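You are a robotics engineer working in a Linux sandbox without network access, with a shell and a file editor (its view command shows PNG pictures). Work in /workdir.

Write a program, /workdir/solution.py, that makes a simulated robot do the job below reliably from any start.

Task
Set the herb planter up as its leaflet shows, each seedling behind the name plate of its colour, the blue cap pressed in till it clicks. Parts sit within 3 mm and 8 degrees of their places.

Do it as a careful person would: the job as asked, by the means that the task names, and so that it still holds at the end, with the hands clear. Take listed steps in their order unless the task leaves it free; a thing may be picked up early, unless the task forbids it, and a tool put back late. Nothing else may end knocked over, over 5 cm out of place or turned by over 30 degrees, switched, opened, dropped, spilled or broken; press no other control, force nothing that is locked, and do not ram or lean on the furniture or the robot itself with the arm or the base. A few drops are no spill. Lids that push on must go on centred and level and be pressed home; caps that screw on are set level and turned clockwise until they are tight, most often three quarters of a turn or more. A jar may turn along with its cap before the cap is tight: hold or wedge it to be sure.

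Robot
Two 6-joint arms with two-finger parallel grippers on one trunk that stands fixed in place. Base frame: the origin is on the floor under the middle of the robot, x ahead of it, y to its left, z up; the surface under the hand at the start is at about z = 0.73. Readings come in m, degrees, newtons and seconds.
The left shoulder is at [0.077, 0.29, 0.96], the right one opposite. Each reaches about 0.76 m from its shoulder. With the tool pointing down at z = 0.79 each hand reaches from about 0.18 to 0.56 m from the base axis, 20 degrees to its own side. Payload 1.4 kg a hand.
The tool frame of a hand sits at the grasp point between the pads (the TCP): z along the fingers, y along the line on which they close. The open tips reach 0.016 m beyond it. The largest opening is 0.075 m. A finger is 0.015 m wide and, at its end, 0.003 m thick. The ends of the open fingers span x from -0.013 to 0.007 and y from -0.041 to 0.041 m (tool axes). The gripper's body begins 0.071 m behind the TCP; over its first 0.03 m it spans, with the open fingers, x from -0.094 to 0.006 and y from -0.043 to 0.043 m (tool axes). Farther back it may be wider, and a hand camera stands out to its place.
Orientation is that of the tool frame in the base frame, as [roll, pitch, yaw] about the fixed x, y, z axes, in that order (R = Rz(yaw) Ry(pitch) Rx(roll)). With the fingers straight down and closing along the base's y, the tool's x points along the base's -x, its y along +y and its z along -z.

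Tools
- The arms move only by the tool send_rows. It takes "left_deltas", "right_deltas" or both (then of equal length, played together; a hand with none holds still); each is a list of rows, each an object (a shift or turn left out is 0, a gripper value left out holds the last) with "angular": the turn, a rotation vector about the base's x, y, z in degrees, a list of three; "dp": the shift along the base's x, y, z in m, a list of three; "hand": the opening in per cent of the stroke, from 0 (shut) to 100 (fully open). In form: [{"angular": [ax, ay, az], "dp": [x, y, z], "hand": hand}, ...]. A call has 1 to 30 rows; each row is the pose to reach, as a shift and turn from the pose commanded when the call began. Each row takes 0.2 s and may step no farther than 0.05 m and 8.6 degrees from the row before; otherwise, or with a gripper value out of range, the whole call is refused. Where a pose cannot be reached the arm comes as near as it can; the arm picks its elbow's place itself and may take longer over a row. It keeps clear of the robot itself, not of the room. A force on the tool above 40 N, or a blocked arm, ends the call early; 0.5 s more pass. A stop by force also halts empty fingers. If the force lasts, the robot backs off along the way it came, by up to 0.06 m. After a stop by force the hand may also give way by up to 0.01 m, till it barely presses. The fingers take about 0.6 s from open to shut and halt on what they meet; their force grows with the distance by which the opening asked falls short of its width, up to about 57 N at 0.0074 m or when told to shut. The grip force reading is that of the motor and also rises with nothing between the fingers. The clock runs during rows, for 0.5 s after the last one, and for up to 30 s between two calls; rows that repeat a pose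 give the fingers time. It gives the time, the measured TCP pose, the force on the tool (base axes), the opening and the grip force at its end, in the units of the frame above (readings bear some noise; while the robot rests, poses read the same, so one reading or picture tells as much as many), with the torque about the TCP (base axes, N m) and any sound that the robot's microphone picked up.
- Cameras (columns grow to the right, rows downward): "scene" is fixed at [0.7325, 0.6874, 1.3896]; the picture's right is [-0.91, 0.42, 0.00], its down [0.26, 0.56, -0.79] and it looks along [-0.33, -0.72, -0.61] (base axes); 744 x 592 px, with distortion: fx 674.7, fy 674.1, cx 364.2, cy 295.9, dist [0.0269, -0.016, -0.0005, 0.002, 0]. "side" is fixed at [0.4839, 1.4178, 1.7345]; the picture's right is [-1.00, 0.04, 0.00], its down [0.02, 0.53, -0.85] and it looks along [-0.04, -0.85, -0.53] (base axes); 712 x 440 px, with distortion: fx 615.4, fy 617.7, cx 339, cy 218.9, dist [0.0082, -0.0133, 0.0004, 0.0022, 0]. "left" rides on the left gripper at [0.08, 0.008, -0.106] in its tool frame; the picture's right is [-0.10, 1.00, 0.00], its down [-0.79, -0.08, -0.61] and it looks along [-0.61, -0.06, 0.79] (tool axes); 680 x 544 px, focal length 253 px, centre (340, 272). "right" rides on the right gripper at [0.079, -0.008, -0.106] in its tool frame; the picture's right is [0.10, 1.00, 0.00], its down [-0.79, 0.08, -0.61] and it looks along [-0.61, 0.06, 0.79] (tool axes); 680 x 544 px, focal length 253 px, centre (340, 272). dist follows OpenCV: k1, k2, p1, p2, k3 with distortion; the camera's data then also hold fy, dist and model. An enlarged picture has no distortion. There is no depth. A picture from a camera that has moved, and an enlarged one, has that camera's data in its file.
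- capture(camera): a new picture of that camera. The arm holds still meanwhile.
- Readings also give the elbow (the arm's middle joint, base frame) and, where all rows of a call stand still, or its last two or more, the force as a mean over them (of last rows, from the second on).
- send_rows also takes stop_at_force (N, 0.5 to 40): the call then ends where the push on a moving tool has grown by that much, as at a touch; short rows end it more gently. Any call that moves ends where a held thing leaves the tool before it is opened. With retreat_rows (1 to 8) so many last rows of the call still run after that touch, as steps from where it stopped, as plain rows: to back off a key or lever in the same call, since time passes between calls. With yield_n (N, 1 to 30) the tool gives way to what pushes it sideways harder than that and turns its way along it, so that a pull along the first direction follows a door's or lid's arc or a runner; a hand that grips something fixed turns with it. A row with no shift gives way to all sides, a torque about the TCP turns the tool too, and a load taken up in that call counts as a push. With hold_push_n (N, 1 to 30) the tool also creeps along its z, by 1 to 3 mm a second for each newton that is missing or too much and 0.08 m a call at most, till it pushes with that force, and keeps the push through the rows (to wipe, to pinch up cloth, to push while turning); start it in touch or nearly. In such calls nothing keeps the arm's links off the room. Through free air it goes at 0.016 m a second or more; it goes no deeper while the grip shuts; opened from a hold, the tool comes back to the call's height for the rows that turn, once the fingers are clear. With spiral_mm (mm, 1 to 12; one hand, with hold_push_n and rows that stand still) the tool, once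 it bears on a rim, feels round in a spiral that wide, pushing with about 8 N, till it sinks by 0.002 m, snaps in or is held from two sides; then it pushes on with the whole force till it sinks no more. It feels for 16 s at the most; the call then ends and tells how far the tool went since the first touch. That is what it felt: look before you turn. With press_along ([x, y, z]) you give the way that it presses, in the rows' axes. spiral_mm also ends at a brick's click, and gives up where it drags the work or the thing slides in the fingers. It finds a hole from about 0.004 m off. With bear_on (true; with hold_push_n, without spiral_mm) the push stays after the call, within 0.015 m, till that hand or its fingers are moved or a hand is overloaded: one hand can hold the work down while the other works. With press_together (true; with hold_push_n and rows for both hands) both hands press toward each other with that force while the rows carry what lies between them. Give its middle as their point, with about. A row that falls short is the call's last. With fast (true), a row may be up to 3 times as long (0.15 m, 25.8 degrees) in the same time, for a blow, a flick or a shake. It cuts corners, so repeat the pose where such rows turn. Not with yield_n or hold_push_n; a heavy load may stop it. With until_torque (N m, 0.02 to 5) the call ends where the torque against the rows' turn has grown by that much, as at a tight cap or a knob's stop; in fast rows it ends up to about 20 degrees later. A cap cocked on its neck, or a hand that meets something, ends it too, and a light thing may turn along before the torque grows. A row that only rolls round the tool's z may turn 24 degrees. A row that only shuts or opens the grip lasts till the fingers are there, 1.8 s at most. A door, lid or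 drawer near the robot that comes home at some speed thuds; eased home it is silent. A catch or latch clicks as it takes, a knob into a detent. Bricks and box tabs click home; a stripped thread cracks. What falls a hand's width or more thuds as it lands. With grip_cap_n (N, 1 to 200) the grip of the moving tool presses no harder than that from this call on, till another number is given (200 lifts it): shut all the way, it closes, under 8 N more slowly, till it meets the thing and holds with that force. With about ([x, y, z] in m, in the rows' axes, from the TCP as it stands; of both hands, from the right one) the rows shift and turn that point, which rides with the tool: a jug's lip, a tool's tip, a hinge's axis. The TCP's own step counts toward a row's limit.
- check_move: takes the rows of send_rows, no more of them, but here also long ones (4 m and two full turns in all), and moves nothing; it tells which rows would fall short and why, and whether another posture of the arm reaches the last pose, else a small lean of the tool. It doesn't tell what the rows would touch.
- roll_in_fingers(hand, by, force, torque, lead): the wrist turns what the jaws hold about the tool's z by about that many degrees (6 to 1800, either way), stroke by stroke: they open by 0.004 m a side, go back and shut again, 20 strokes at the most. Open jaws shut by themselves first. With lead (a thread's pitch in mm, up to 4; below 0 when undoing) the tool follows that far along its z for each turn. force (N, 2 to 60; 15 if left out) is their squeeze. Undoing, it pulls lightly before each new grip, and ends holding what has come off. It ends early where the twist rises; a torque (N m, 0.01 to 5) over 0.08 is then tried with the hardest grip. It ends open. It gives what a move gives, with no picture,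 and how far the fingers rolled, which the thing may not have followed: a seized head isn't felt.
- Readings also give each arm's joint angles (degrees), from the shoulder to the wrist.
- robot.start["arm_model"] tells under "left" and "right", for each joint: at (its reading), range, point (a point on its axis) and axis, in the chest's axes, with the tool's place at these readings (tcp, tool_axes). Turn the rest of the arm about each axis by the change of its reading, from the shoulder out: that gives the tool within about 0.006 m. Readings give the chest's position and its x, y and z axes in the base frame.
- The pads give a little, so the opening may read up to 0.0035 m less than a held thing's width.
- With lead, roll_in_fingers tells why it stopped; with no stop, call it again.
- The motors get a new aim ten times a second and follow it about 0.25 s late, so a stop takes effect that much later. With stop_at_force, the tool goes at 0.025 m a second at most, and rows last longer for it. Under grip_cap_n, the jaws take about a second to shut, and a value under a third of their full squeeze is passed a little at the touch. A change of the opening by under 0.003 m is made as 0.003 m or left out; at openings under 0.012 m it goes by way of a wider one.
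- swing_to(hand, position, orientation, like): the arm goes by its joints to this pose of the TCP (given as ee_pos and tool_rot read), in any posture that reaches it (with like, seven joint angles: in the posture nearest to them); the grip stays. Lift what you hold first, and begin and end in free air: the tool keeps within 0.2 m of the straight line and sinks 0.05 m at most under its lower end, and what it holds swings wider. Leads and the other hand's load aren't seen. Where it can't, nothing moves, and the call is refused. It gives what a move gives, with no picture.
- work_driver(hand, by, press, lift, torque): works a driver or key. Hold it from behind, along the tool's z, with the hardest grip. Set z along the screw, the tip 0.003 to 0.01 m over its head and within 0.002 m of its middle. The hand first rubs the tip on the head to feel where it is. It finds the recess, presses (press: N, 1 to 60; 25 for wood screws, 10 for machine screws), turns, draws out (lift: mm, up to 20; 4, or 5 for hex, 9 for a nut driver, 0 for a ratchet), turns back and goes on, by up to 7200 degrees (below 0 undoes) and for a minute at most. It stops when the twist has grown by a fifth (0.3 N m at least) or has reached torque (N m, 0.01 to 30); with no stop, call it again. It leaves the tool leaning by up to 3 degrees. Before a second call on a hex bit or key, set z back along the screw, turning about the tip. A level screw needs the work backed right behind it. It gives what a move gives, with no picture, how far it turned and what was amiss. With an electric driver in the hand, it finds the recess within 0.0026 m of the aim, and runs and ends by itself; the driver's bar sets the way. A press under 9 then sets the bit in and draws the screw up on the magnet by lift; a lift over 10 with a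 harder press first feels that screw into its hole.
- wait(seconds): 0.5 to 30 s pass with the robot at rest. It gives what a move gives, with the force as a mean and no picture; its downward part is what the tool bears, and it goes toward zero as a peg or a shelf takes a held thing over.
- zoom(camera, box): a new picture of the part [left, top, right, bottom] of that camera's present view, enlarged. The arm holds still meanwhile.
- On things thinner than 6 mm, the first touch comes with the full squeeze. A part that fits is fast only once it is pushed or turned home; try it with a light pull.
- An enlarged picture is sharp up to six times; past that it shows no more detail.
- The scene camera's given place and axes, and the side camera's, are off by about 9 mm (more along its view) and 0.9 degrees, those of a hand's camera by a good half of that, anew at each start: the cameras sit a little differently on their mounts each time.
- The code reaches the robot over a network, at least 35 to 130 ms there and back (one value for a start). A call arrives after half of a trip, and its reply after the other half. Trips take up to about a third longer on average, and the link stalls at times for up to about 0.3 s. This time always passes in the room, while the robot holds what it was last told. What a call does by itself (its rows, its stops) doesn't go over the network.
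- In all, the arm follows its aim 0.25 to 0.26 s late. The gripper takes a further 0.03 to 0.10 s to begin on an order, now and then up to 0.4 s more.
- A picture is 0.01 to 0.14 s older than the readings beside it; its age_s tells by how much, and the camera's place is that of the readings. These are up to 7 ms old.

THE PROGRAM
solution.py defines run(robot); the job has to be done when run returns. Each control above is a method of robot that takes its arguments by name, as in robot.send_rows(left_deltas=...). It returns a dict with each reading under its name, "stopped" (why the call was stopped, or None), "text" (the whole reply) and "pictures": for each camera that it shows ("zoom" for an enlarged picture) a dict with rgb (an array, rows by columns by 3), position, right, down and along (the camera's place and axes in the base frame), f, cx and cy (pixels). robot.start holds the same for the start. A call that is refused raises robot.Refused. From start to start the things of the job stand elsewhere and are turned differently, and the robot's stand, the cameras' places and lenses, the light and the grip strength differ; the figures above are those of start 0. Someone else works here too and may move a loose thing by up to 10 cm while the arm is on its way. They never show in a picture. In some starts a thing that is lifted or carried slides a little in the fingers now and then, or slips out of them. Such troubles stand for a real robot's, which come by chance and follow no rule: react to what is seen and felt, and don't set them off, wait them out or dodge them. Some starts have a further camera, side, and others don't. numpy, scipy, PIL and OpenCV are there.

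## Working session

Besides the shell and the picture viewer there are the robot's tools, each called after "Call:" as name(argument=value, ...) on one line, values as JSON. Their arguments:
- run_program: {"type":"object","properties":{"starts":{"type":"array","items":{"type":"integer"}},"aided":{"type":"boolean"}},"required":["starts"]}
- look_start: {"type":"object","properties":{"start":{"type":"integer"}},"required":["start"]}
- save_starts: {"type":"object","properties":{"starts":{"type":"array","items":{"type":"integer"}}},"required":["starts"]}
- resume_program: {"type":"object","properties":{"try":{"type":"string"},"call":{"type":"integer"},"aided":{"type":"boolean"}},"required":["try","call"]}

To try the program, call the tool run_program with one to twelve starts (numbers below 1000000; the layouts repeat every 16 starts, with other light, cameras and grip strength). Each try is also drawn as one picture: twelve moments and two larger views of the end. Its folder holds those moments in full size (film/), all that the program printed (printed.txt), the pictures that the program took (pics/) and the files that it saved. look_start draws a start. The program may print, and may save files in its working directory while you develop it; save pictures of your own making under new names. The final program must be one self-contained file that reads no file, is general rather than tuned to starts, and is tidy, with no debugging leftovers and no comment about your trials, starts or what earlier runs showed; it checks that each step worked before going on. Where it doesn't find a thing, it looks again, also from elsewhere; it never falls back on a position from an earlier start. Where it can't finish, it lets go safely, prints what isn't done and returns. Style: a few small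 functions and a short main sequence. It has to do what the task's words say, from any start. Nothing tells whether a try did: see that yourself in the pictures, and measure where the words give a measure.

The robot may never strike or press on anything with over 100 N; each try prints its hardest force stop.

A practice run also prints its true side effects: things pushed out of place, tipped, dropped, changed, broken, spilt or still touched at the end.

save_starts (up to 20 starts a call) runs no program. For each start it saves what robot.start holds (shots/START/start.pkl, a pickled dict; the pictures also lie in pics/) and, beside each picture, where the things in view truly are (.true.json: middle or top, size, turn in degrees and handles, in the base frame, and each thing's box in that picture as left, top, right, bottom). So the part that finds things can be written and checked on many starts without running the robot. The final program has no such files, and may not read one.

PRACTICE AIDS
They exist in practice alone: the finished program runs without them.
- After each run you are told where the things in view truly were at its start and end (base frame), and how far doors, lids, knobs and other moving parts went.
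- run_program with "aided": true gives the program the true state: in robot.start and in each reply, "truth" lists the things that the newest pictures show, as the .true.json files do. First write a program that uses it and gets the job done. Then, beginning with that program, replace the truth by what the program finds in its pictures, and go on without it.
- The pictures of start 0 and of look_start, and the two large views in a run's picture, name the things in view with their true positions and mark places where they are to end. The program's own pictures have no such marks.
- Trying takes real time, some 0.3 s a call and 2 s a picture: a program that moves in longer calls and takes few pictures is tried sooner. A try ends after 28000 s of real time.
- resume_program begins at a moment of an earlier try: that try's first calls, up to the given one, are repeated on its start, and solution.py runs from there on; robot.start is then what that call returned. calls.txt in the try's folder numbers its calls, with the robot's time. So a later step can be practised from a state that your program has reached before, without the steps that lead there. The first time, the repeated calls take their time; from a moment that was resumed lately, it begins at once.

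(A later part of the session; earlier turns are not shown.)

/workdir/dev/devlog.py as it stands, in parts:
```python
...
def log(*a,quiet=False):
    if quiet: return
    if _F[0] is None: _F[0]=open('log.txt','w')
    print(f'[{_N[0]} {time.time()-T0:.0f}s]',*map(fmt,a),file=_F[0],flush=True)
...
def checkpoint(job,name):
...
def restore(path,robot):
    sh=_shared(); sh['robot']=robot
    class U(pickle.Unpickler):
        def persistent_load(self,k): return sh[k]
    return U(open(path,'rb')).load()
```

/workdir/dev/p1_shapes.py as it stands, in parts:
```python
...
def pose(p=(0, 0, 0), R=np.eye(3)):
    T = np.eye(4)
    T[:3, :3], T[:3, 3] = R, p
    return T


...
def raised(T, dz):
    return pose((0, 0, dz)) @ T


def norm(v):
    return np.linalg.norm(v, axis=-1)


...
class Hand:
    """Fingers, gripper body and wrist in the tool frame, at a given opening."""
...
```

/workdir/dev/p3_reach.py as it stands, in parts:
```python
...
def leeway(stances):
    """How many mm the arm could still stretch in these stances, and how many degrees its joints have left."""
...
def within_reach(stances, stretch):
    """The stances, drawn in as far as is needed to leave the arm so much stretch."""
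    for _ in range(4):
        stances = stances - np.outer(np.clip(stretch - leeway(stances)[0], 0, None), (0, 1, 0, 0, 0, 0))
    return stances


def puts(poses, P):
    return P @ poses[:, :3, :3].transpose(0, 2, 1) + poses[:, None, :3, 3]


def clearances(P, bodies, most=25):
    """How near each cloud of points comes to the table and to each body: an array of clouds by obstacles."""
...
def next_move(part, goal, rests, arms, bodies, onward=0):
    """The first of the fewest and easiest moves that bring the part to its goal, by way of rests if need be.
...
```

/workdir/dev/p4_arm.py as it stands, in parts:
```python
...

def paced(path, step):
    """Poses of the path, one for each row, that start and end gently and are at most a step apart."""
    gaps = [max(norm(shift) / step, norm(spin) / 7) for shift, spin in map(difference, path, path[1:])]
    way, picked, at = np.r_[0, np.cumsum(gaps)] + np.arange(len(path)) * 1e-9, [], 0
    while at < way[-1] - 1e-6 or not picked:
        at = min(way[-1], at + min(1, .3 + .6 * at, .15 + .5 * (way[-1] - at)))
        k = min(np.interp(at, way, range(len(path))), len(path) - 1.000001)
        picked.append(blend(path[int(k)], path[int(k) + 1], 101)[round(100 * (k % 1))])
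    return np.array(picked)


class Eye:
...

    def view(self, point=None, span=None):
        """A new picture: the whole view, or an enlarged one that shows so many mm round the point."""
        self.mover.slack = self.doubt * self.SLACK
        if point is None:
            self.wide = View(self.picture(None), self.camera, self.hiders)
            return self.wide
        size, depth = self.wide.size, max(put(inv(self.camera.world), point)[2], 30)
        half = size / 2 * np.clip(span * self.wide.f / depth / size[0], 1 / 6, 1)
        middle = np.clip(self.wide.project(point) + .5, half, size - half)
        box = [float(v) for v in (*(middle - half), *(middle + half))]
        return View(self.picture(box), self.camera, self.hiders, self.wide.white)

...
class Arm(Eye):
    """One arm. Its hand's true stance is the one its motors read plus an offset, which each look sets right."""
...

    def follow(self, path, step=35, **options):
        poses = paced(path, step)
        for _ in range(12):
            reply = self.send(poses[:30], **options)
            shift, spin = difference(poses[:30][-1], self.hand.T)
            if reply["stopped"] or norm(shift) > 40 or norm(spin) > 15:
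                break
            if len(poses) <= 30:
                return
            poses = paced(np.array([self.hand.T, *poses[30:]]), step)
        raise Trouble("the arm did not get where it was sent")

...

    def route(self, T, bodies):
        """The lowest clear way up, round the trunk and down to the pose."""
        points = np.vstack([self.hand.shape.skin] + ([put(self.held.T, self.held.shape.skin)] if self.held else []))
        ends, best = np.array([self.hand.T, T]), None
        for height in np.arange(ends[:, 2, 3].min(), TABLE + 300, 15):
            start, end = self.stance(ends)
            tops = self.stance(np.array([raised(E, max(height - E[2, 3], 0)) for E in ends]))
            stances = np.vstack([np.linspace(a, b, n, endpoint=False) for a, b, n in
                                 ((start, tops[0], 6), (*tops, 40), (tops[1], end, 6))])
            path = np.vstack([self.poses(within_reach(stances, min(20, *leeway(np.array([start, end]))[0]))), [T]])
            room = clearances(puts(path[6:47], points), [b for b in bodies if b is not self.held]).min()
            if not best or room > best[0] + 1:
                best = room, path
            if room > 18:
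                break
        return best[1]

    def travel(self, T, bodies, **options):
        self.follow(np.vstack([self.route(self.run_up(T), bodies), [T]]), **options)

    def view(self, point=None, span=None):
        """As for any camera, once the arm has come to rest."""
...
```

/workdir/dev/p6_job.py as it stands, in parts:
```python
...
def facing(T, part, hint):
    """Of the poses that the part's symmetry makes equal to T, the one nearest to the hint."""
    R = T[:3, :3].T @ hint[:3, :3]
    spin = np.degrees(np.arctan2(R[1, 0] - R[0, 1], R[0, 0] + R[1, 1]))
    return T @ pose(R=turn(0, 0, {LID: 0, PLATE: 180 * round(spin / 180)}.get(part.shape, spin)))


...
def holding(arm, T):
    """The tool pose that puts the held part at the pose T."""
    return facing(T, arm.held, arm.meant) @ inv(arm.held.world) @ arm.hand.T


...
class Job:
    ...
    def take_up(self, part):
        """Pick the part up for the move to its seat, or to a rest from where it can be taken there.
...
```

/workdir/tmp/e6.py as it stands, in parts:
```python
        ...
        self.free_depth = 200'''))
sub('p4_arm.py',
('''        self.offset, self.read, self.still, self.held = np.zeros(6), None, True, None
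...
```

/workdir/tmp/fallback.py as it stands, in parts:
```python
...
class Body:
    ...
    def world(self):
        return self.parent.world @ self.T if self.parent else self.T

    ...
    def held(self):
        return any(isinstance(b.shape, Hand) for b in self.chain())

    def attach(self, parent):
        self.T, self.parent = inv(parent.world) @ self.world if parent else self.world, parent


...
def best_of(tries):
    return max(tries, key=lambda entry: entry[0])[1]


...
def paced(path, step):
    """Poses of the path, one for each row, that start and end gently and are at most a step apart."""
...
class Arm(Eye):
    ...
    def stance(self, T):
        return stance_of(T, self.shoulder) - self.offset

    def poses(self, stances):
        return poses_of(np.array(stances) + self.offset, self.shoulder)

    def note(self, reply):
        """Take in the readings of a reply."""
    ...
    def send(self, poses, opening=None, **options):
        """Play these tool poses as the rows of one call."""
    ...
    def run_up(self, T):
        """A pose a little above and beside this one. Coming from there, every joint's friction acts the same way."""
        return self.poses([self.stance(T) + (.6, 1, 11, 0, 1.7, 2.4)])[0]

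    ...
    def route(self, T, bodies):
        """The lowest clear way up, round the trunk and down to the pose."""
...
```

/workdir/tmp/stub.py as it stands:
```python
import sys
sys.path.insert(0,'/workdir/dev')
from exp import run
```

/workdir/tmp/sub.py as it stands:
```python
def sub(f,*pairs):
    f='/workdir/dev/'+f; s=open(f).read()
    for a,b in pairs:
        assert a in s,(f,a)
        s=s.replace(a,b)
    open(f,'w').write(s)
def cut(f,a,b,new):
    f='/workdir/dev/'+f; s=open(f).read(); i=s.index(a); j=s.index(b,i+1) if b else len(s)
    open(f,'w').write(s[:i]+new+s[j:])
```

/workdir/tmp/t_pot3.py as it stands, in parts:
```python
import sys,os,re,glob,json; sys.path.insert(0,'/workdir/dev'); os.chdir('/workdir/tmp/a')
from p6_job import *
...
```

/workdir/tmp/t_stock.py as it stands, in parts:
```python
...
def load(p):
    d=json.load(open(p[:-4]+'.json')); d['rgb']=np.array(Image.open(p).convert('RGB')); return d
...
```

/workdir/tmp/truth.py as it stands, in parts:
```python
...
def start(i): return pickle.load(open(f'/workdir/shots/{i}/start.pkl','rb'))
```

View /workdir/runs/059_start263/o028.jpg

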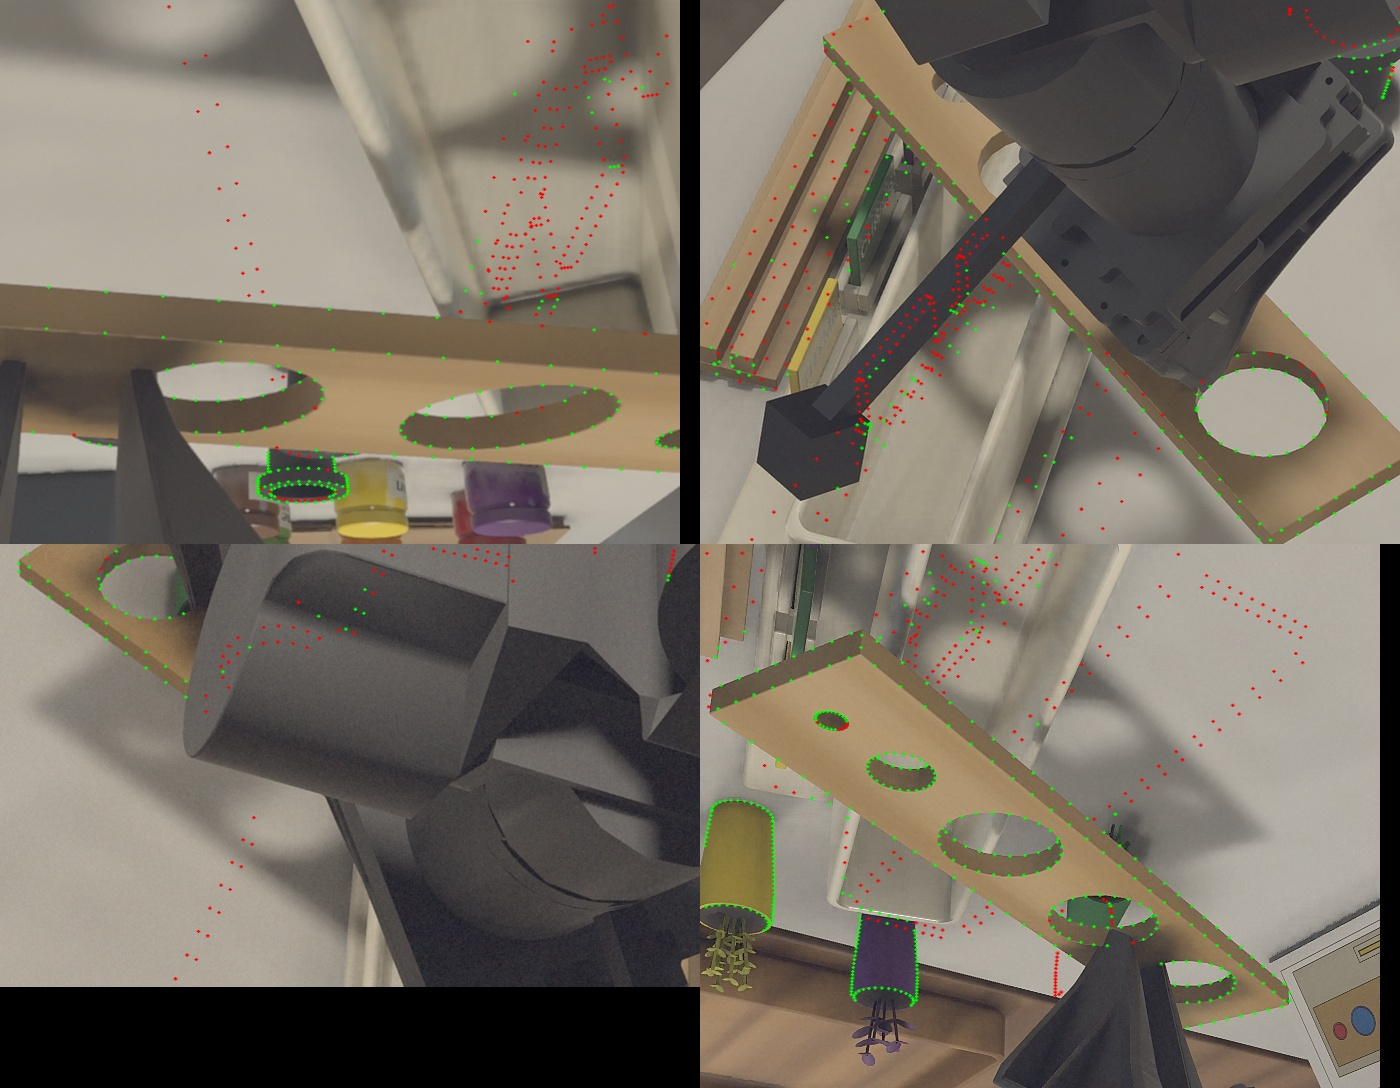

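```bash
cd /workdir/tmp; ls ../runs/059_start263 | grep -v "^o0\|^o1\|^cp" ; cat ../runs/059_start263/pics/228_zoom.json | head -c 600; echo; cat > t_route.py <<'E'
import sys; sys.path.insert(0,'/workdir/dev')
from p6_job import *
import devlog
job=devlog.restore('../runs/059_start263/cp199.pkl',None)
part=job.kit['lid']
print([ (a.name,a.lack,np.round(a.radial_offsets,1)) for a in job.arms])
goal=facing(part.home, part, part.world)
rests=job.rests(part)
arm,grip,G,stop,G_end=next_move(part,goal,[T for T,_ in rests],job.arms,job.bodies(),0)
arm.offset=np.array([ 1.1,-8.9,1.5,-2.8,1.9,0.4])
print(arm.name,grip.width,arm.stance(part.world@G),leeway(arm.stance(part.world@G)))
arm.hand.T=part.world@G@pose((0,0,0)); arm.hand.shape=Hand(20)
part.attach(arm.hand); arm.held=part; arm.meant=stop
T0=arm.hand.T
for dz in (0,15,30,45,70,100,130):
    s=arm.stance(raised(T0,dz)[None]); print(dz,leeway(s)[0],within_reach(s,3)[0,1]-s[0,1])
arm.hand.T=arm.poses(within_reach(arm.stance(raised(T0,45)[None]),3))[0]
bodies=[b for b in job.bodies(arm) if b is not part]; names=['table']+[b.name or 'wall' for b in bodies]
T=holding(arm,raised(stop,27))
path=np.vstack([arm.route(arm.run_up(T),bodies),[T]])
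P=np.vstack([arm.hand.shape.skin,put(part.T,LID.skin)])
for p in paced(path,35):
    q=arm.poses(within_reach(arm.stance(p[None]),3))[0]
    c=clearances(puts(q[None],P),bodies,40)[0]
    L=q@part.T
    print(q[:3,3].round(),arm.stance(q).round(),leeway(arm.stance(q))[0].round(),'lid low',put(L,LID.skin)[:,2].min().round(),{n:round(float(v)) for n,v in zip(names,c) if v<39})
E
python3 t_route.py
```

```text
calls.txt
film
film.png
log.txt
pics
printed.txt
solution.py

[('left', 0, array([ 5.5,  0.4,  1.2,  0.2, -0.3, -0.2, -0.2, -0.5, -0.1,  0.2,  0.3,  0.2,  0. ,  0. , -0.5, -2. , -1.3, -1.9, -1.6,  1.7,  1.3,  1.1,  1.2])), ('right', np.float64(21.29161487646877), array([-11.3, -10.2,  -9.8,  -9.6,  -9.8, -10.3, -10.1, -11.5, -11.5, -11.8, -11.8, -11.2, -10.7, -10.5, -10.6]))]
right 22 [ 17.6 573.9 -43.1 153.3   8.   16.6] (np.float64(-4.967450786697555), np.float64(36.00850263550345))
0 [-5.] -7.975186095336198
15 [-5.8] -8.861595656486656
30 [-7.1] -10.190028442842276
45 [-8.9] -11.963946611018173
70 [-12.7] -15.92373184119208
100 [-18.7] -22.36940687521178
130 [-26.4] -30.732616759217763
[ 630. -124.  808.] [ 18. 560.  12. 153.   8.  17.] 3.0 lid low 793.0 {'chives seedling': 9}
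[ 628. -125.  825.] [ 18. 557.  29. 153.   8.  17.] 3.0 lid low 810.0 {'chives seedling': 10}
[ 622. -127.  851.] [ 18. 552.  55. 153.   8.  17.] 3.0 lid low 836.0 {'chives seedling': 21}
[ 613. -130.  885.] [ 18. 542.  89. 153.   8.  17.] 3.0 lid low 870.0 {}
[ 602. -133.  918.] [ 18. 531. 122. 153.   8.  17.] 3.0 lid low 903.0 {}
[ 589. -138.  950.] [ 18. 517. 154. 153.   8.  17.] 3.0 lid low 935.0 {}
[ 574. -143.  981.] [ 18. 501. 185. 153.   8.  17.] 3.0 lid low 966.0 {}
[ 557. -149. 1011.] [ 18. 482. 215. 153.   8.  17.] 3.0 lid low 996.0 {}
[ 545. -143. 1022.] [ 18. 474. 227. 154.   6.  14.] 3.0 lid low 1006.0 {}
[ 538. -130. 1022.] [ 20. 474. 227. 154.   4.   9.] 3.0 lid low 1004.0 {}
[ 531. -117. 1021.] [ 21. 473. 227. 154.   1.   3.] 3.0 lid low 1003.0 {'wall': 11}
[ 524. -104. 1021.] [ 22. 472. 227. 155.  -2.  -2.] 3.0 lid low 1003.0 {'wall': 7}
[ 516.  -91. 1021.] [ 23. 472. 227. 155.  -5.  -7.] 3.0 lid low 1003.0 {'wall': 5}
[ 509.  -78. 1021.] [ 24. 471. 227. 155.  -8. -12.] 3.0 lid low 1004.0 {'wall': 5}
[ 501.  -65. 1021.] [ 25. 470. 227. 156. -11. -17.] 3.0 lid low 1005.0 {'wall': 6}
[ 493.  -53. 1022.] [ 27. 470. 228. 156. -13. -22.] 3.0 lid low 1005.0 {'wall': 7}
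[ 485.  -40. 1022.] [ 28. 469. 228. 157. -16. -27.] 3.0 lid low 1006.0 {'wall': 8}
[ 489.  -28. 1009.] [ 28. 478. 213. 157. -18. -30.] 3.0 lid low 993.0 {'wall': -5}
[505. -19. 979.] [ 28. 496. 184. 157. -18. -30.] 3.0 lid low 963.0 {'wall': -30}
[513. -14. 946.] [ 28. 506. 151. 157. -18. -30.] 10.0 lid low 930.0 {'wall': -29}
[514. -14. 911.] [ 28. 507. 116. 157. -18. -30.] 23.0 lid low 895.0 {'wall': -14}
[514. -14. 876.] [ 28. 507.  81. 157. -18. -30.] 35.0 lid low 860.0 {'wall': -12}
[514. -14. 849.] [ 28. 507.  54. 157. -18. -30.] 43.0 lid low 834.0 {'wall': -7}
[515. -16. 837.] [ 28. 506.  41. 157. -19. -32.] 47.0 lid low 822.0 {'trough': 30, 'wall': -2}
[515. -16. 835.] [ 28. 506.  39. 157. -19. -32.] 47.0 lid low 820.0 {'trough': 28, 'wall': 1}cat: ../runs/059_start263/pics/228_zoom.json: No such file or directory
```

```bash
cd /workdir/tmp; sed -i 's/^arm.offset=np.array/job.arms[0].hand.T=pose((335,320,1030),turn(0,0,-45)@turn(0,144,0))\narm.offset=np.array/' t_route.py; python3 t_route.py | tail -22; python3 - <<'E'
import json,glob,numpy as np
d='/workdir/runs/059_start263'
C=[int(l.split()[0]) for l in open(d+'/calls.txt') if l.split()[-1] in ('zoom','capture')]; F=[f for f in sorted(glob.glob(d+'/pics/*.json')) if '/000_' not in f]
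for c,f in zip(C,F):
    if 200<c<242: print(c,f.split('/')[-1],json.load(open(f))['position'])
E
```

```text
0 [-5.] -7.975186095336198
15 [-5.8] -8.861595656486656
30 [-7.1] -10.190028442842276
45 [-8.9] -11.963946611018173
70 [-12.7] -15.92373184119208
100 [-18.7] -22.36940687521178
130 [-26.4] -30.732616759217763
[ 630. -124.  808.] [ 18. 560.  12. 153.   8.  17.] 3.0 lid low 793.0 {'chives seedling': 10}
[ 628. -125.  825.] [ 18. 558.  29. 153.   8.  17.] 3.0 lid low 810.0 {'chives seedling': 10}
[ 622. -126.  851.] [ 18. 552.  55. 153.   8.  17.] 3.0 lid low 836.0 {'chives seedling': 21}
[ 615. -115.  857.] [ 19. 550.  62. 154.   6.  13.] 3.0 lid low 841.0 {'chives seedling': 27}
[ 607. -100.  857.] [ 20. 549.  62. 154.   3.   7.] 3.0 lid low 839.0 {'chives seedling': 27}
[596. -87. 856.] [ 21. 545.  62. 154.   0.   2.] 7.0 lid low 838.0 {'chives seedling': 27}
[583. -75. 856.] [ 22. 539.  62. 155.  -3.  -3.] 12.0 lid low 838.0 {'chives seedling': 26}
[571. -63. 856.] [ 23. 533.  62. 155.  -5.  -8.] 17.0 lid low 838.0 {'chives seedling': 27}
[558. -52. 856.] [ 24. 527.  62. 156.  -8. -13.] 23.0 lid low 839.0 {'chives seedling': 27}
[545. -40. 856.] [ 26. 521.  62. 156. -11. -18.] 28.0 lid low 840.0 {'chives seedling': 37}
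[531. -29. 857.] [ 27. 515.  63. 156. -14. -23.] 33.0 lid low 840.0 {}
[518. -18. 858.] [ 28. 508.  63. 157. -17. -28.] 39.0 lid low 842.0 {}
[514. -14. 846.] [ 28. 507.  50. 157. -18. -30.] 44.0 lid low 830.0 {'trough': 38}
[515. -16. 836.] [ 28. 506.  40. 157. -19. -32.] 47.0 lid low 820.0 {'trough': 29}
[515. -16. 835.] [ 28. 506.  39. 157. -19. -32.] 47.0 lid low 820.0 {'trough': 28}
204 1120_zoom.json [0.7431, -0.4716, 1.4941]
205 1121_zoom.json [0.1952, 0.893, 1.7335]
208 1124_zoom.json [0.2533, 0.4121, 1.0693]
209 1127_zoom.json [0.2492, -0.4232, 1.0649]
210 112_zoom.json [0.3181, 0.167, 0.8635]
211 1130_zoom.json [0.7431, -0.4716, 1.4941]
212 1131_zoom.json [0.1952, 0.893, 1.7335]
213 1133_zoom.json [0.4374, 0.3821, 1.058]
217 1136_zoom.json [0.4383, -0.3872, 1.057]
218 1139_zoom.json [0.7431, -0.4716, 1.4941]
222 1140_zoom.json [0.1952, 0.893, 1.7335]
223 1143_zoom.json [0.1712, 0.2295, 1.0524]
227 1146_zoom.json [0.178, -0.2308, 1.056]
228 1149_zoom.json [0.7431, -0.4716, 1.4941]
231 1150_zoom.json [0.1952, 0.893, 1.7335]
236 1153_zoom.json [0.2535, 0.4116, 1.069]
237 1156_zoom.json [0.2503, -0.4234, 1.0654]
238 1159_zoom.json [0.7431, -0.4716, 1.4941]
239 1160_zoom.json [0.1952, 0.893, 1.7335]
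240 1163_zoom.json [0.4375, 0.3818, 1.0605]
```

```bash
cd /workdir; cat > solution.py <<'E'
import cv2
def run(robot):
    print({k:v for k,v in robot.start.items() if 'right' in k})
    for c in ('scene','side','left','right'):
        r=robot.capture(camera=c)
    print({k:v for k,v in r.items() if 'right' in k})
E
```

```text
(no output)
```

Call:
resume_program(try="059_start263", call=232)

```text
start 263: the program ran to its end; ended at 259 s after 4 calls; force stops 0; side effects: hb lid is still touched; picture: runs/060_start263/film.png
truly, at the start (base frame, m): planter lid middle [0.646, -0.062, 0.738], turned 89.0 degrees; growing cup middle [0.475, 0.21, 0.752], turned 129.0 degrees; basil seedling middle [0.492, -0.219, 0.772], turned -115.0 degrees; basil name plate middle [0.336, -0.005, 0.754], turned -81.0 degrees; growing cup middle [0.569, 0.176, 0.752], turned 0.0 degrees; chives seedling middle [0.577, -0.16, 0.772], turned 90.0 degrees; chives name plate middle [0.312, 0.143, 0.754], turned -81.0 degrees; growing cup middle [0.494, 0.303, 0.752], turned 16.0 degrees; thyme seedling middle [0.402, -0.17, 0.772], turned -99.0 degrees; thyme name plate middle [0.324, 0.069, 0.754], turned -81.0 degrees; dipstick middle [0.299, -0.096, 0.77], turned -67.0 degrees; filler cap middle [0.382, -0.241, 0.74], turned -48.0 degrees; dipstick block middle [0.299, -0.096, 0.744], turned -67.0 degrees; planter trough middle [0.446, 0.01, 0.761], turned -90.0 degrees; label rack middle [0.324, 0.069, 0.738], turned -81.0 degrees; plum jar middle [0.37, 0.405, 0.753], turned -108.0 degrees
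truly, at the end (base frame, m): planter lid middle [0.641, -0.065, 0.773], turned 89.0 degrees; growing cup middle [0.475, 0.21, 0.752], turned 129.0 degrees; basil seedling middle [0.492, -0.219, 0.772], turned -115.0 degrees; basil name plate middle [0.406, 0.102, 0.756], turned -91.0 degrees; growing cup middle [0.569, 0.176, 0.752], turned 0.0 degrees; chives seedling middle [0.577, -0.16, 0.772], turned 90.0 degrees; chives name plate middle [0.406, 0.038, 0.756], turned -90.0 degrees; growing cup middle [0.494, 0.303, 0.752], turned 16.0 degrees; thyme seedling middle [0.402, -0.17, 0.772], turned -99.0 degrees; thyme name plate middle [0.406, -0.026, 0.756], turned -90.0 degrees; dipstick middle [0.299, -0.096, 0.77], turned -67.0 degrees; filler cap middle [0.382, -0.241, 0.74], turned -48.0 degrees; planter trough middle [0.446, 0.01, 0.761], turned -90.0 degrees; planter leaflet middle [0.803, 0.051, 0.863], turned -92.0 degrees; plum jar middle [0.37, 0.405, 0.753], turned -108.0 degrees; lemon jar middle [0.455, 0.405, 0.753], turned -90.0 degrees
{'right_ee_pos': [0.6352, -0.1293, 0.7857], 'right_tool_rot': [179.7, 27.8, 179.0], 'right_wrist_force': [4.4, 2.9, -3.2], 'right_wrist_torque': [-0.01, -0.05, -0.03], 'right_finger_gap': 0.0203, 'right_grasp_force': 52.4, 'right_joint angles': [17.6, 77.4, 0.0, 26.1, 49.9, 98.3, 16.6], 'right_elbow': [0.3249, -0.216, 1.0179], "right joints allow a turn about the tool's z of": [100.0, -130.0]}
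{}
```

```bash
cd /workdir/runs/060_start263; ls pics; python3 -c "
import cv2,glob,numpy as np
F=sorted(glob.glob('pics/*.png'))[-4:]
ims=[cv2.imread(f) for f in F]
ims=[cv2.copyMakeBorder(i[:592,:744],0,max(0,592-i.shape[0]),0,max(0,744-i.shape[1]),0) for i in ims]
cv2.imwrite('/workdir/tmp/v.png',np.vstack([np.hstack(ims[:2]),np.hstack(ims[2:])]))"
```

```text
262_scene.json
262_scene.png
263_side.json
263_side.png
264_left.json
264_left.png
265_right.json
265_right.png
```

View /workdir/tmp/v.png

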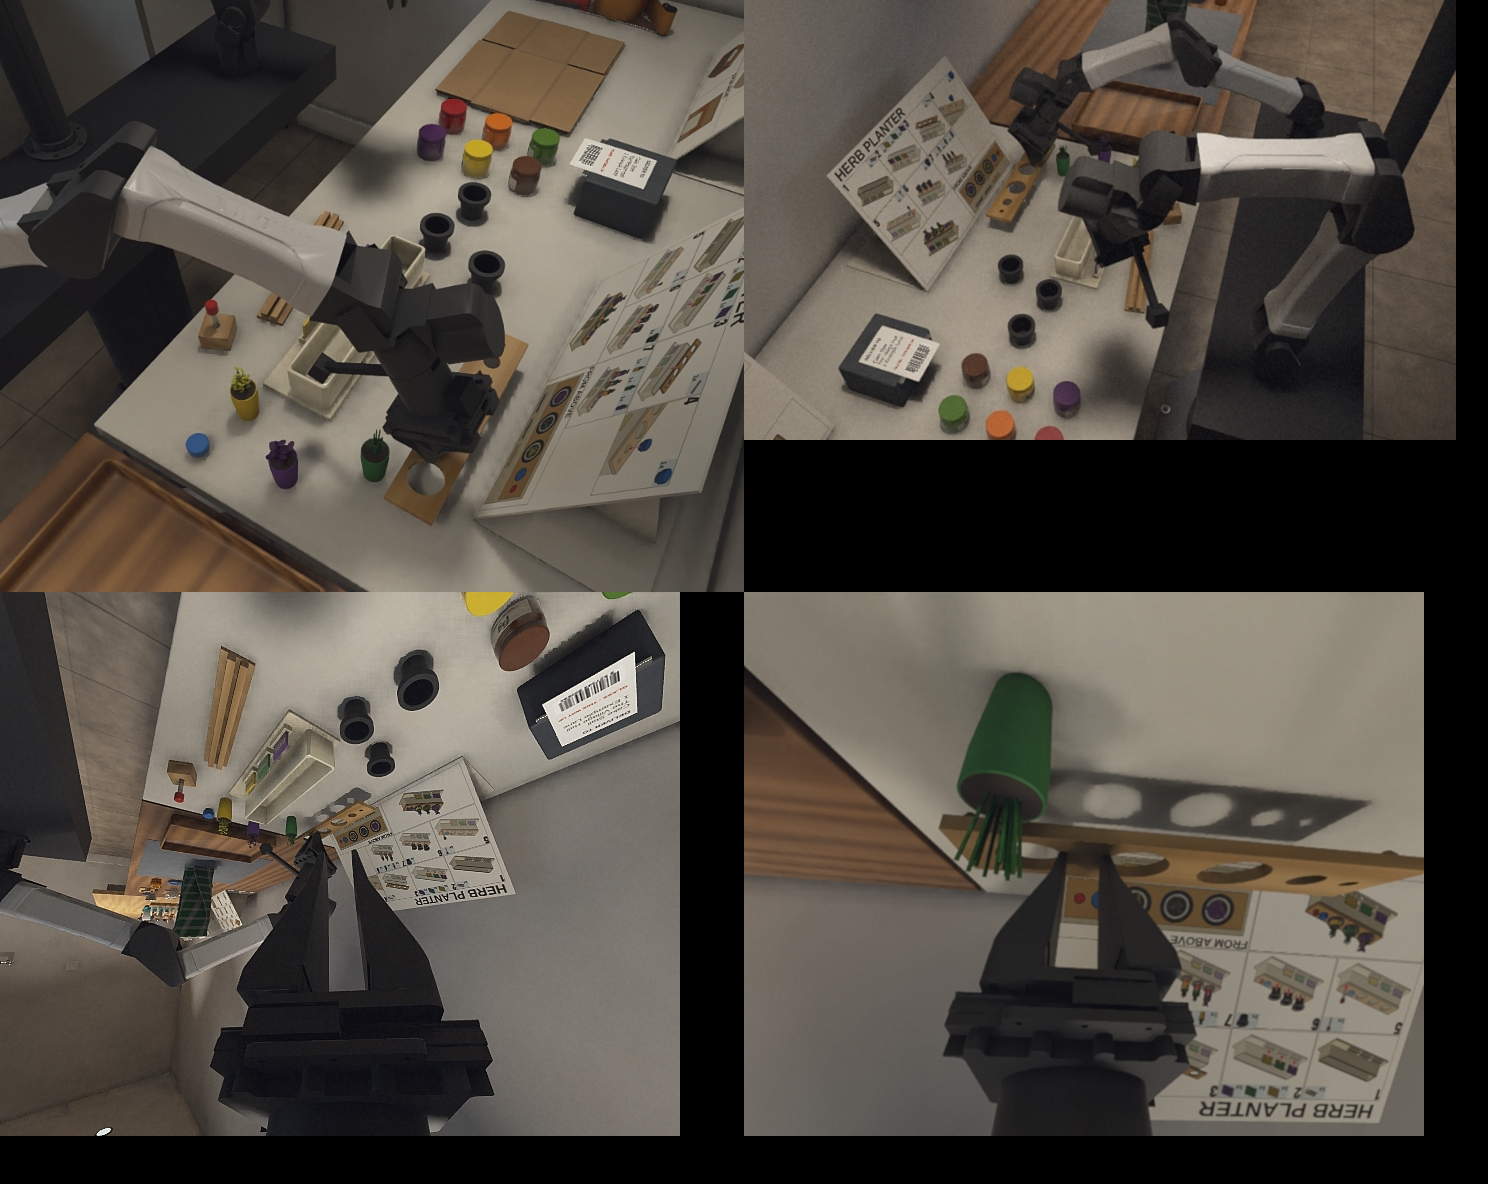

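```bash
cd /workdir; cat > solution.py <<'E'
import sys; sys.path.insert(0,'/workdir/dev')
from p6_job import *
import devlog
def run(robot):
    job=devlog.restore('/workdir/runs/059_start263/cp199.pkl',robot)
    part=job.kit['lid']
    goal=facing(part.home, part, part.world)
    rests=job.rests(part)
    arm,grip,G,stop,G_end=next_move(part,goal,[T for T,_ in rests],job.arms,job.bodies(),0)
    arm.offset=np.array([ 1.1,-8.9,1.5,-2.8,1.9,0.4])
    for a in job.arms: a.note(robot.start)
    part.T=pose((-5,-3,35))@part.T
    part.attach(arm.hand); arm.held=part; arm.held_gap=20; arm.meant=stop
    bodies=[b for b in job.bodies(arm) if b is not part]
    T=holding(arm,raised(stop,27))
    path=paced(np.vstack([arm.route(arm.run_up(T),bodies),[T]]),35)
    print(len(path)); print(np.c_[path[:,:3,3],arm.stance(path)].round())
    K=int(open('/workdir/tmp/k.txt').read())
    r=arm.send(path[:K]); print(r['text']); print(arm.hand.T[:3,3],arm.stance(arm.hand.T))
    for c in ('scene','right'): r=robot.capture(camera=c)
E
echo 15 > tmp/k.txt
```

```text
(no output)
```

Call:
resume_program(try="059_start263", call=232)

```text
start 263: the program ran to its end; ended at 270 s after 3 calls; force stops 0; side effects: hb lid is still touched; picture: runs/061_start263/film.png
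truly, at the start (base frame, m): planter lid middle [0.646, -0.062, 0.738], turned 89.0 degrees; growing cup middle [0.475, 0.21, 0.752], turned 129.0 degrees; basil seedling middle [0.492, -0.219, 0.772], turned -115.0 degrees; basil name plate middle [0.336, -0.005, 0.754], turned -81.0 degrees; growing cup middle [0.569, 0.176, 0.752], turned 0.0 degrees; chives seedling middle [0.577, -0.16, 0.772], turned 90.0 degrees; chives name plate middle [0.312, 0.143, 0.754], turned -81.0 degrees; growing cup middle [0.494, 0.303, 0.752], turned 16.0 degrees; thyme seedling middle [0.402, -0.17, 0.772], turned -99.0 degrees; thyme name plate middle [0.324, 0.069, 0.754], turned -81.0 degrees; dipstick middle [0.299, -0.096, 0.77], turned -67.0 degrees; filler cap middle [0.382, -0.241, 0.74], turned -48.0 degrees; dipstick block middle [0.299, -0.096, 0.744], turned -67.0 degrees; planter trough middle [0.446, 0.01, 0.761], turned -90.0 degrees; label rack middle [0.324, 0.069, 0.738], turned -81.0 degrees; plum jar middle [0.37, 0.405, 0.753], turned -108.0 degrees
truly, at the end (base frame, m): planter lid middle [0.458, 0.012, 0.82], turned 155.0 degrees; growing cup middle [0.475, 0.21, 0.752], turned 129.0 degrees; basil seedling middle [0.492, -0.219, 0.772], turned -115.0 degrees; basil name plate middle [0.406, 0.102, 0.756], turned -91.0 degrees; growing cup middle [0.569, 0.176, 0.752], turned 0.0 degrees; chives seedling middle [0.577, -0.16, 0.772], turned 90.0 degrees; chives name plate middle [0.406, 0.038, 0.756], turned -90.0 degrees; growing cup middle [0.494, 0.303, 0.752], turned 16.0 degrees; thyme seedling middle [0.402, -0.17, 0.772], turned -99.0 degrees; thyme name plate middle [0.406, -0.026, 0.756], turned -90.0 degrees; dipstick middle [0.299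, -0.096, 0.77], turned -67.0 degrees; filler cap middle [0.382, -0.241, 0.74], turned -48.0 degrees; planter trough middle [0.446, 0.01, 0.761], turned -90.0 degrees; label rack middle [0.326, 0.069, 0.738], turned -82.0 degrees; dipstick block middle [0.299, -0.096, 0.744], turned -67.0 degrees; planter leaflet middle [0.803, 0.051, 0.863], turned -92.0 degrees
15
[[ 631. -124.  800.   18.  561.    4.  153.    8.   17.]
 [ 629. -125.  817.   18.  559.   21.  153.    8.   17.]
 [ 624. -126.  843.   18.  554.   47.  153.    8.   17.]
 [ 616. -123.  864.   18.  548.   69.  154.    7.   15.]
 [ 609. -109.  864.   19.  548.   69.  154.    4.   10.]
 [ 601.  -94.  863.   20.  547.   69.  154.    2.    5.]
 [ 589.  -83.  863.   21.  541.   69.  155.   -1.   -1.]
 [ 576.  -71.  863.   23.  534.   69.  155.   -4.   -6.]
 [ 563.  -60.  863.   24.  527.   69.  155.   -7.  -11.]
 [ 549.  -49.  863.   25.  521.   69.  156.  -10.  -16.]
 [ 536.  -38.  863.   26.  514.   69.  156.  -13.  -21.]
 [ 523.  -28.  864.   27.  507.   69.  157.  -16.  -26.]
 [ 513.  -20.  858.   28.  502.   62.  157.  -18.  -30.]
 [ 513.  -21.  842.   28.  502.   46.  157.  -19.  -31.]
 [ 514.  -22.  836.   27.  501.   40.  157.  -19.  -33.]]
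clock: 269.6
left_ee_pos: [0.3351, 0.319, 1.0364]
left_tool_rot: [179.1, 35.7, 134.0]
left_wrist_force: [1.0, 0.5, 0.6]
left_wrist_torque: [0.03, -0.01, -0.03]
left_finger_gap: 0.0153
left_grasp_force: 0.0
left_joint angles: [-14.9, -11.9, 0.0, 104.6, 67.2, 59.8, -55.1]
left_elbow: [0.027, 0.2911, 1.2181]
right_ee_pos: [0.5122, -0.0289, 0.8373]
right_tool_rot: [176.4, 28.3, -117.6]
right_wrist_force: [-6.6, -1.6, -0.9]
right_wrist_torque: [-0.06, 0.02, -0.06]
right_finger_gap: 0.0203
right_grasp_force: 51.7
right_joint angles: [27.5, 51.1, 0.0, 64.7, 42.3, 71.3, -32.1]
right_elbow: [0.26, -0.1959, 1.1262]
right joints allow a turn about the tool's z of: [150.0, -80.0]
chest position: [0.0, 0.0001, 0.9601]
chest axes: [[1.0, 0.0, 0.0], [0.0, 1.0, 0.0], [0.0, 0.0, 1.0]]
[509.  -25.1 839.4] [ 27.5 499.4  44.6 158.2 -18.8 -32.1]
```

```bash
cd /workdir; cp solution.py tmp/lab_carry.py; cat > solution.py <<'E'
def run(robot):
    print(robot.start['text'])
    for c in ('scene',):
        r=robot.capture(camera=c)
E
```

```text
(no output)
```

Call:
resume_program(try="059_start263", call=233)

```text
start 263: the program ran to its end; ended at 262 s after 1 calls; force stops 0; side effects: hb lid is still touched; picture: runs/062_start263/film.png
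truly, at the start (base frame, m): planter lid middle [0.646, -0.062, 0.738], turned 89.0 degrees; growing cup middle [0.475, 0.21, 0.752], turned 129.0 degrees; basil seedling middle [0.492, -0.219, 0.772], turned -115.0 degrees; basil name plate middle [0.336, -0.005, 0.754], turned -81.0 degrees; growing cup middle [0.569, 0.176, 0.752], turned 0.0 degrees; chives seedling middle [0.577, -0.16, 0.772], turned 90.0 degrees; chives name plate middle [0.312, 0.143, 0.754], turned -81.0 degrees; growing cup middle [0.494, 0.303, 0.752], turned 16.0 degrees; thyme seedling middle [0.402, -0.17, 0.772], turned -99.0 degrees; thyme name plate middle [0.324, 0.069, 0.754], turned -81.0 degrees; dipstick middle [0.299, -0.096, 0.77], turned -67.0 degrees; filler cap middle [0.382, -0.241, 0.74], turned -48.0 degrees; dipstick block middle [0.299, -0.096, 0.744], turned -67.0 degrees; planter trough middle [0.446, 0.01, 0.761], turned -90.0 degrees; label rack middle [0.324, 0.069, 0.738], turned -81.0 degrees; plum jar middle [0.37, 0.405, 0.753], turned -108.0 degrees
truly, at the end (base frame, m): planter lid middle [0.459, 0.013, 0.814], turned 154.0 degrees; growing cup middle [0.475, 0.21, 0.752], turned 129.0 degrees; basil seedling middle [0.492, -0.219, 0.772], turned -115.0 degrees; basil name plate middle [0.346, 0.093, 0.756], turned -76.0 degrees; growing cup middle [0.569, 0.176, 0.752], turned 0.0 degrees; chives seedling middle [0.557, -0.107, 0.746], turned 23.0 degrees; chives name plate middle [0.362, 0.031, 0.756], turned -76.0 degrees; growing cup middle [0.494, 0.303, 0.752], turned 16.0 degrees; thyme seedling middle [0.402, -0.17, 0.772], turned -99.0 degrees; thyme name plate middle [0.377, -0.031, 0.756], turned -76.0 degrees; dipstick middle [0.299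, -0.096, 0.77], turned -67.0 degrees; filler cap middle [0.382, -0.241, 0.74], turned -48.0 degrees; planter trough middle [0.407, 0.014, 0.761], turned -76.0 degrees; label rack middle [0.316, 0.066, 0.738], turned -76.0 degrees; dipstick block middle [0.299, -0.096, 0.744], turned -67.0 degrees; planter leaflet middle [0.803, 0.051, 0.863], turned -92.0 degrees
clock: 262.2
left_ee_pos: [0.3351, 0.319, 1.0363]
left_tool_rot: [179.1, 35.7, 134.0]
left_wrist_force: [-0.1, 1.5, 0.4]
left_wrist_torque: [0.05, 0.02, -0.03]
left_finger_gap: 0.0153
left_grasp_force: 0.0
left_joint angles: [-14.9, -11.8, 0.0, 104.6, 67.2, 59.8, -55.1]
left_elbow: [0.027, 0.2911, 1.2181]
right_ee_pos: [0.5158, -0.0265, 0.835]
right_tool_rot: [176.4, 28.9, -117.4]
right_wrist_force: [-5.1, -0.7, -0.9]
right_wrist_torque: [-0.07, -0.02, -0.05]
right_finger_gap: 0.0203
right_grasp_force: 52.4
right_joint angles: [27.5, 51.9, 0.0, 64.1, 41.7, 70.8, -32.3]
right_elbow: [0.2619, -0.195, 1.1229]
right joints allow a turn about the tool's z of: [150.0, -80.0]
chest position: [0.0, 0.0001, 0.9601]
chest axes: [[1.0, 0.0, 0.0], [0.0, 1.0, 0.0], [0.0, 0.0, 1.0]]
```

```bash
cd /workdir; cat > dev/labjob.py <<'E'
from p6_job import *
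import p4_arm,pickle,devlog
def main(job):
    send=Arm.send
    def send2(self,poses,*a,**k):
        P=np.array(poses)
        if self.held and len(P)>10: log('rows\n',np.c_[P[:,:3,3],self.stance(P),[put(p@inv(self.hand.T)@self.held.world,LID.skin)[:,2].min() for p in P]].round())
        return send(self,poses,*a,**k)
    Arm.send=send2
    route=Arm.route
    def route2(self,T,bodies):
        if self.held: checkpoint(job,'route')
        return route(self,T,bodies)
    Arm.route=route2
    lid=job.kit['lid']; job.take_up(lid)
    arm,T,on,final=job.plan; T=on.world@T; arm.meant=T
    arm.travel(holding(arm,raised(T,27)),job.bodies(arm))
E
echo /workdir/runs/059_start263/cp199.pkl > dev/resume.txt; cp tmp/stub.py solution.py
```

```text
(no output)
```

Call:
resume_program(try="059_start263", call=199)

```text
start 263: the program ran to its end; ended at 260 s after 32 calls; force stops 0; side effects: hb lid is still touched; picture: runs/063_start263/film.png
truly, at the start (base frame, m): planter lid middle [0.646, -0.062, 0.738], turned 89.0 degrees; growing cup middle [0.475, 0.21, 0.752], turned 129.0 degrees; basil seedling middle [0.492, -0.219, 0.772], turned -115.0 degrees; basil name plate middle [0.336, -0.005, 0.754], turned -81.0 degrees; growing cup middle [0.569, 0.176, 0.752], turned 0.0 degrees; chives seedling middle [0.577, -0.16, 0.772], turned 90.0 degrees; chives name plate middle [0.312, 0.143, 0.754], turned -81.0 degrees; growing cup middle [0.494, 0.303, 0.752], turned 16.0 degrees; thyme seedling middle [0.402, -0.17, 0.772], turned -99.0 degrees; thyme name plate middle [0.324, 0.069, 0.754], turned -81.0 degrees; dipstick middle [0.299, -0.096, 0.77], turned -67.0 degrees; filler cap middle [0.382, -0.241, 0.74], turned -48.0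 degrees; dipstick block middle [0.299, -0.096, 0.744], turned -67.0 degrees; planter trough middle [0.446, 0.01, 0.761], turned -90.0 degrees; label rack middle [0.324, 0.069, 0.738], turned -81.0 degrees; plum jar middle [0.37, 0.405, 0.753], turned -108.0 degrees
truly, at the end (base frame, m): planter lid middle [0.463, 0.016, 0.82], turned 155.0 degrees; growing cup middle [0.475, 0.21, 0.752], turned 129.0 degrees; basil seedling middle [0.492, -0.219, 0.772], turned -115.0 degrees; basil name plate middle [0.406, 0.102, 0.756], turned -91.0 degrees; growing cup middle [0.569, 0.176, 0.752], turned 0.0 degrees; chives seedling middle [0.536, -0.113, 0.746], turned 40.0 degrees; chives name plate middle [0.406, 0.038, 0.756], turned -90.0 degrees; growing cup middle [0.494, 0.303, 0.752], turned 16.0 degrees; thyme seedling middle [0.402, -0.17, 0.772], turned -99.0 degrees; thyme name plate middle [0.406, -0.026, 0.756], turned -90.0 degrees; dipstick middle [0.299, -0.096, 0.77], turned -67.0 degrees; filler cap middle [0.382, -0.241, 0.74], turned -48.0 degrees; planter trough middle [0.446, 0.01, 0.761], turned -90.0 degrees; label rack middle [0.326, 0.069, 0.738], turned -82.0 degrees; dipstick block middle [0.299, -0.096, 0.744], turned -67.0 degrees; planter leaflet middle [0.803, 0.051, 0.863], turned -92.0 degrees
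```

```bash
cd /workdir; cat runs/063_start263/log.txt; tail -8 runs/063_start263/calls.txt
```

```text
[0 167s] lid right rest width 22 depth 7 [ 17.9 575.6 -45.1 154.4   8.8  16.7] [ 28.1 507.3   9.7 158.  -18.7 -32. ]
[0 176s] moving [ 0.8 -0.3 -0.2  0.1 -0.1  0. ]
[0 179s] help True
[1 187s] pick 5 1.04 [-15.7  -3.   45.8  -1.2   0.2  -0.6] [ 1.2 -8.2  1.  -2.8  2.   0.5]
[2 191s] pick 2 1.02 [-7.5 -2.7  0.6 -0.3 -0.   0.2] [ 1.1 -8.8  1.5 -2.7  1.8  0.4]
[2 193s] moving [-0.9 -0.3 -1.1 -0.1  0.2  0.1]
[3 195s] pick 2 1.03 [-6.8 -2.7 -4.3 -0.   0.4  0.6] [ 1.2 -8.8  0.8 -2.7  1.9  0.3]
[3 197s] moving [ 0.5  0.3  0.5  0.2 -0.1  0.1]
[4 199s] pick 2 1.02 [-5.4 -2.   3.1  0.1 -0.1  0.1] [ 1.1 -9.   1.4 -2.7  1.9  0.4]
[4 202s] held 20.20 1.07 [ 0.2 -2.1  0.1  0.2  0.   0.1]
[4 204s] --- call 230 route
[4 204s] rows
 [[ 630. -124.  804.   18.  560.    8.  153.    8.   17.  785.]
 [ 628. -125.  821.   18.  557.   25.  153.    8.   17.  802.]
 [ 622. -126.  847.   18.  552.   51.  153.    8.   17.  828.]
 [ 615. -115.  853.   19.  550.   58.  153.    6.   13.  833.]
 [ 607. -101.  852.   20.  549.   58.  154.    3.    8.  831.]
 [ 595.  -89.  852.   21.  544.   58.  154.    0.    3.  830.]
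 [ 582.  -77.  852.   22.  537.   58.  155.   -3.   -2.  829.]
 [ 569.  -66.  852.   23.  531.   58.  155.   -6.   -7.  830.]
 [ 556.  -54.  852.   24.  525.   58.  156.   -8.  -13.  831.]
 [ 543.  -43.  852.   25.  518.   58.  156.  -11.  -18.  832.]
 [ 530.  -32.  853.   26.  512.   58.  156.  -14.  -23.  833.]
 [ 517.  -22.  853.   28.  505.   58.  157.  -17.  -28.  834.]
 [ 512.  -18.  846.   28.  503.   51.  157.  -18.  -30.  828.]
 [ 513.  -20.  838.   27.  502.   42.  157.  -20.  -32.  820.]]
224 251.6 s wait
225 251.7 s capture
226 251.8 s zoom
227 253.2 s send_rows
228 254.3 s wait
229 254.4 s zoom
230 256.3 s send_rows
231 259.8 s send_rows
```

```bash
cd /workdir/tmp; python3 - <<'E'
from sub import *
sub('p4_arm.py',
("def paced(path, step):","def paced(path, step, spin_step=7):"),
("norm(spin) / 7) for shift","norm(spin) / spin_step) for shift"),
("""    def follow(self, path, step=35, **options):
        poses = paced(path, step)
""","""    def follow(self, path, *pace, **options):
        poses = paced(path, *pace)
"""),
("*poses[30:]]), step)","*poses[30:]]), *pace)"))
cut('p4_arm.py','    def route(self, T, bodies):','    def view(self, point=None, span=None):\n        """As for','''    def route(self, T, bodies, ample):
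        """The lowest way up, round the trunk and down to the pose that leaves ample room, or else the roomiest."""
        points = np.vstack([self.hand.shape.skin] + ([put(self.held.T, self.held.shape.skin)] if self.held else []))
        ends, ways = np.array([self.hand.T, T]), []
        for height in np.arange(ends[:, 2, 3].min(), TABLE + 300, 15):
            start, end = self.stance(ends)
            tops = self.stance(np.array([raised(E, max(height - E[2, 3], 0)) for E in ends]))
            stances = np.vstack([np.linspace(a, b, n, endpoint=False) for a, b, n in
                                 ((start, tops[0], 6), (*tops, 40), (tops[1], end, 6))])
            stances = within_reach(stances, min(20, *leeway(np.array([start, end]))[0]))
            path = np.vstack([self.poses(stances), [T]])
            room = clearances(puts(path[6:47], points), [b for b in bodies if b is not self.held], ample).min(0)
            wanting = np.r_[ample - room, -3 * leeway(stances)[1].min()].clip(0)
            ways.append((-wanting @ wanting - height, path))
            if room.min() >= ample:
                break
        log("route", len(ways), np.argmax([w[0] for w in ways]), (-max(w[0] for w in ways) - ends[:, 2, 3].min() - 15 * np.argmax([w[0] for w in ways])) ** .5, best_of(ways)[:, 2, 3].max(), quiet=len(ways) == 1 + np.argmax([w[0] for w in ways]))  #dbg
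        return best_of(ways)

    def travel(self, T, bodies, **options):
        """Go to a far pose. A moving hand dips and sways, so with the long lid it goes higher and more slowly."""
        ample, *pace = (55, 20, 4) if self.held and self.held.shape is LID else (35, 35, 7)
        self.follow(np.vstack([self.route(self.run_up(T), bodies, ample), [T]]), *pace, **options)

''')
E
grep -n "follow(\|paced(" ../dev/p*.py; sed -i 's/def route2(self,T,bodies)/def route2(self,T,bodies,a)/; s/return route(self,T,bodies)/return route(self,T,bodies,a)/' ../dev/labjob.py
```

```text
../dev/p4_arm.py:32:def paced(path, step, spin_step=7):
../dev/p4_arm.py:151:    def follow(self, path, *pace, **options):
../dev/p4_arm.py:152:        poses = paced(path, *pace)
../dev/p4_arm.py:160:            poses = paced(np.array([self.hand.T, *poses[30:]]), *pace)
../dev/p4_arm.py:164:        self.follow(blend(self.hand.T, T), step, **options)
../dev/p4_arm.py:180:        return self.send([*paced(blend(self.hand.T, via), 20), via, *blend(via, T, 9)[[3, 6, 7, 8]]], **options)
../dev/p4_arm.py:207:        self.follow(np.vstack([self.route(self.run_up(T), bodies, ample), [T]]), *pace, **options)
```

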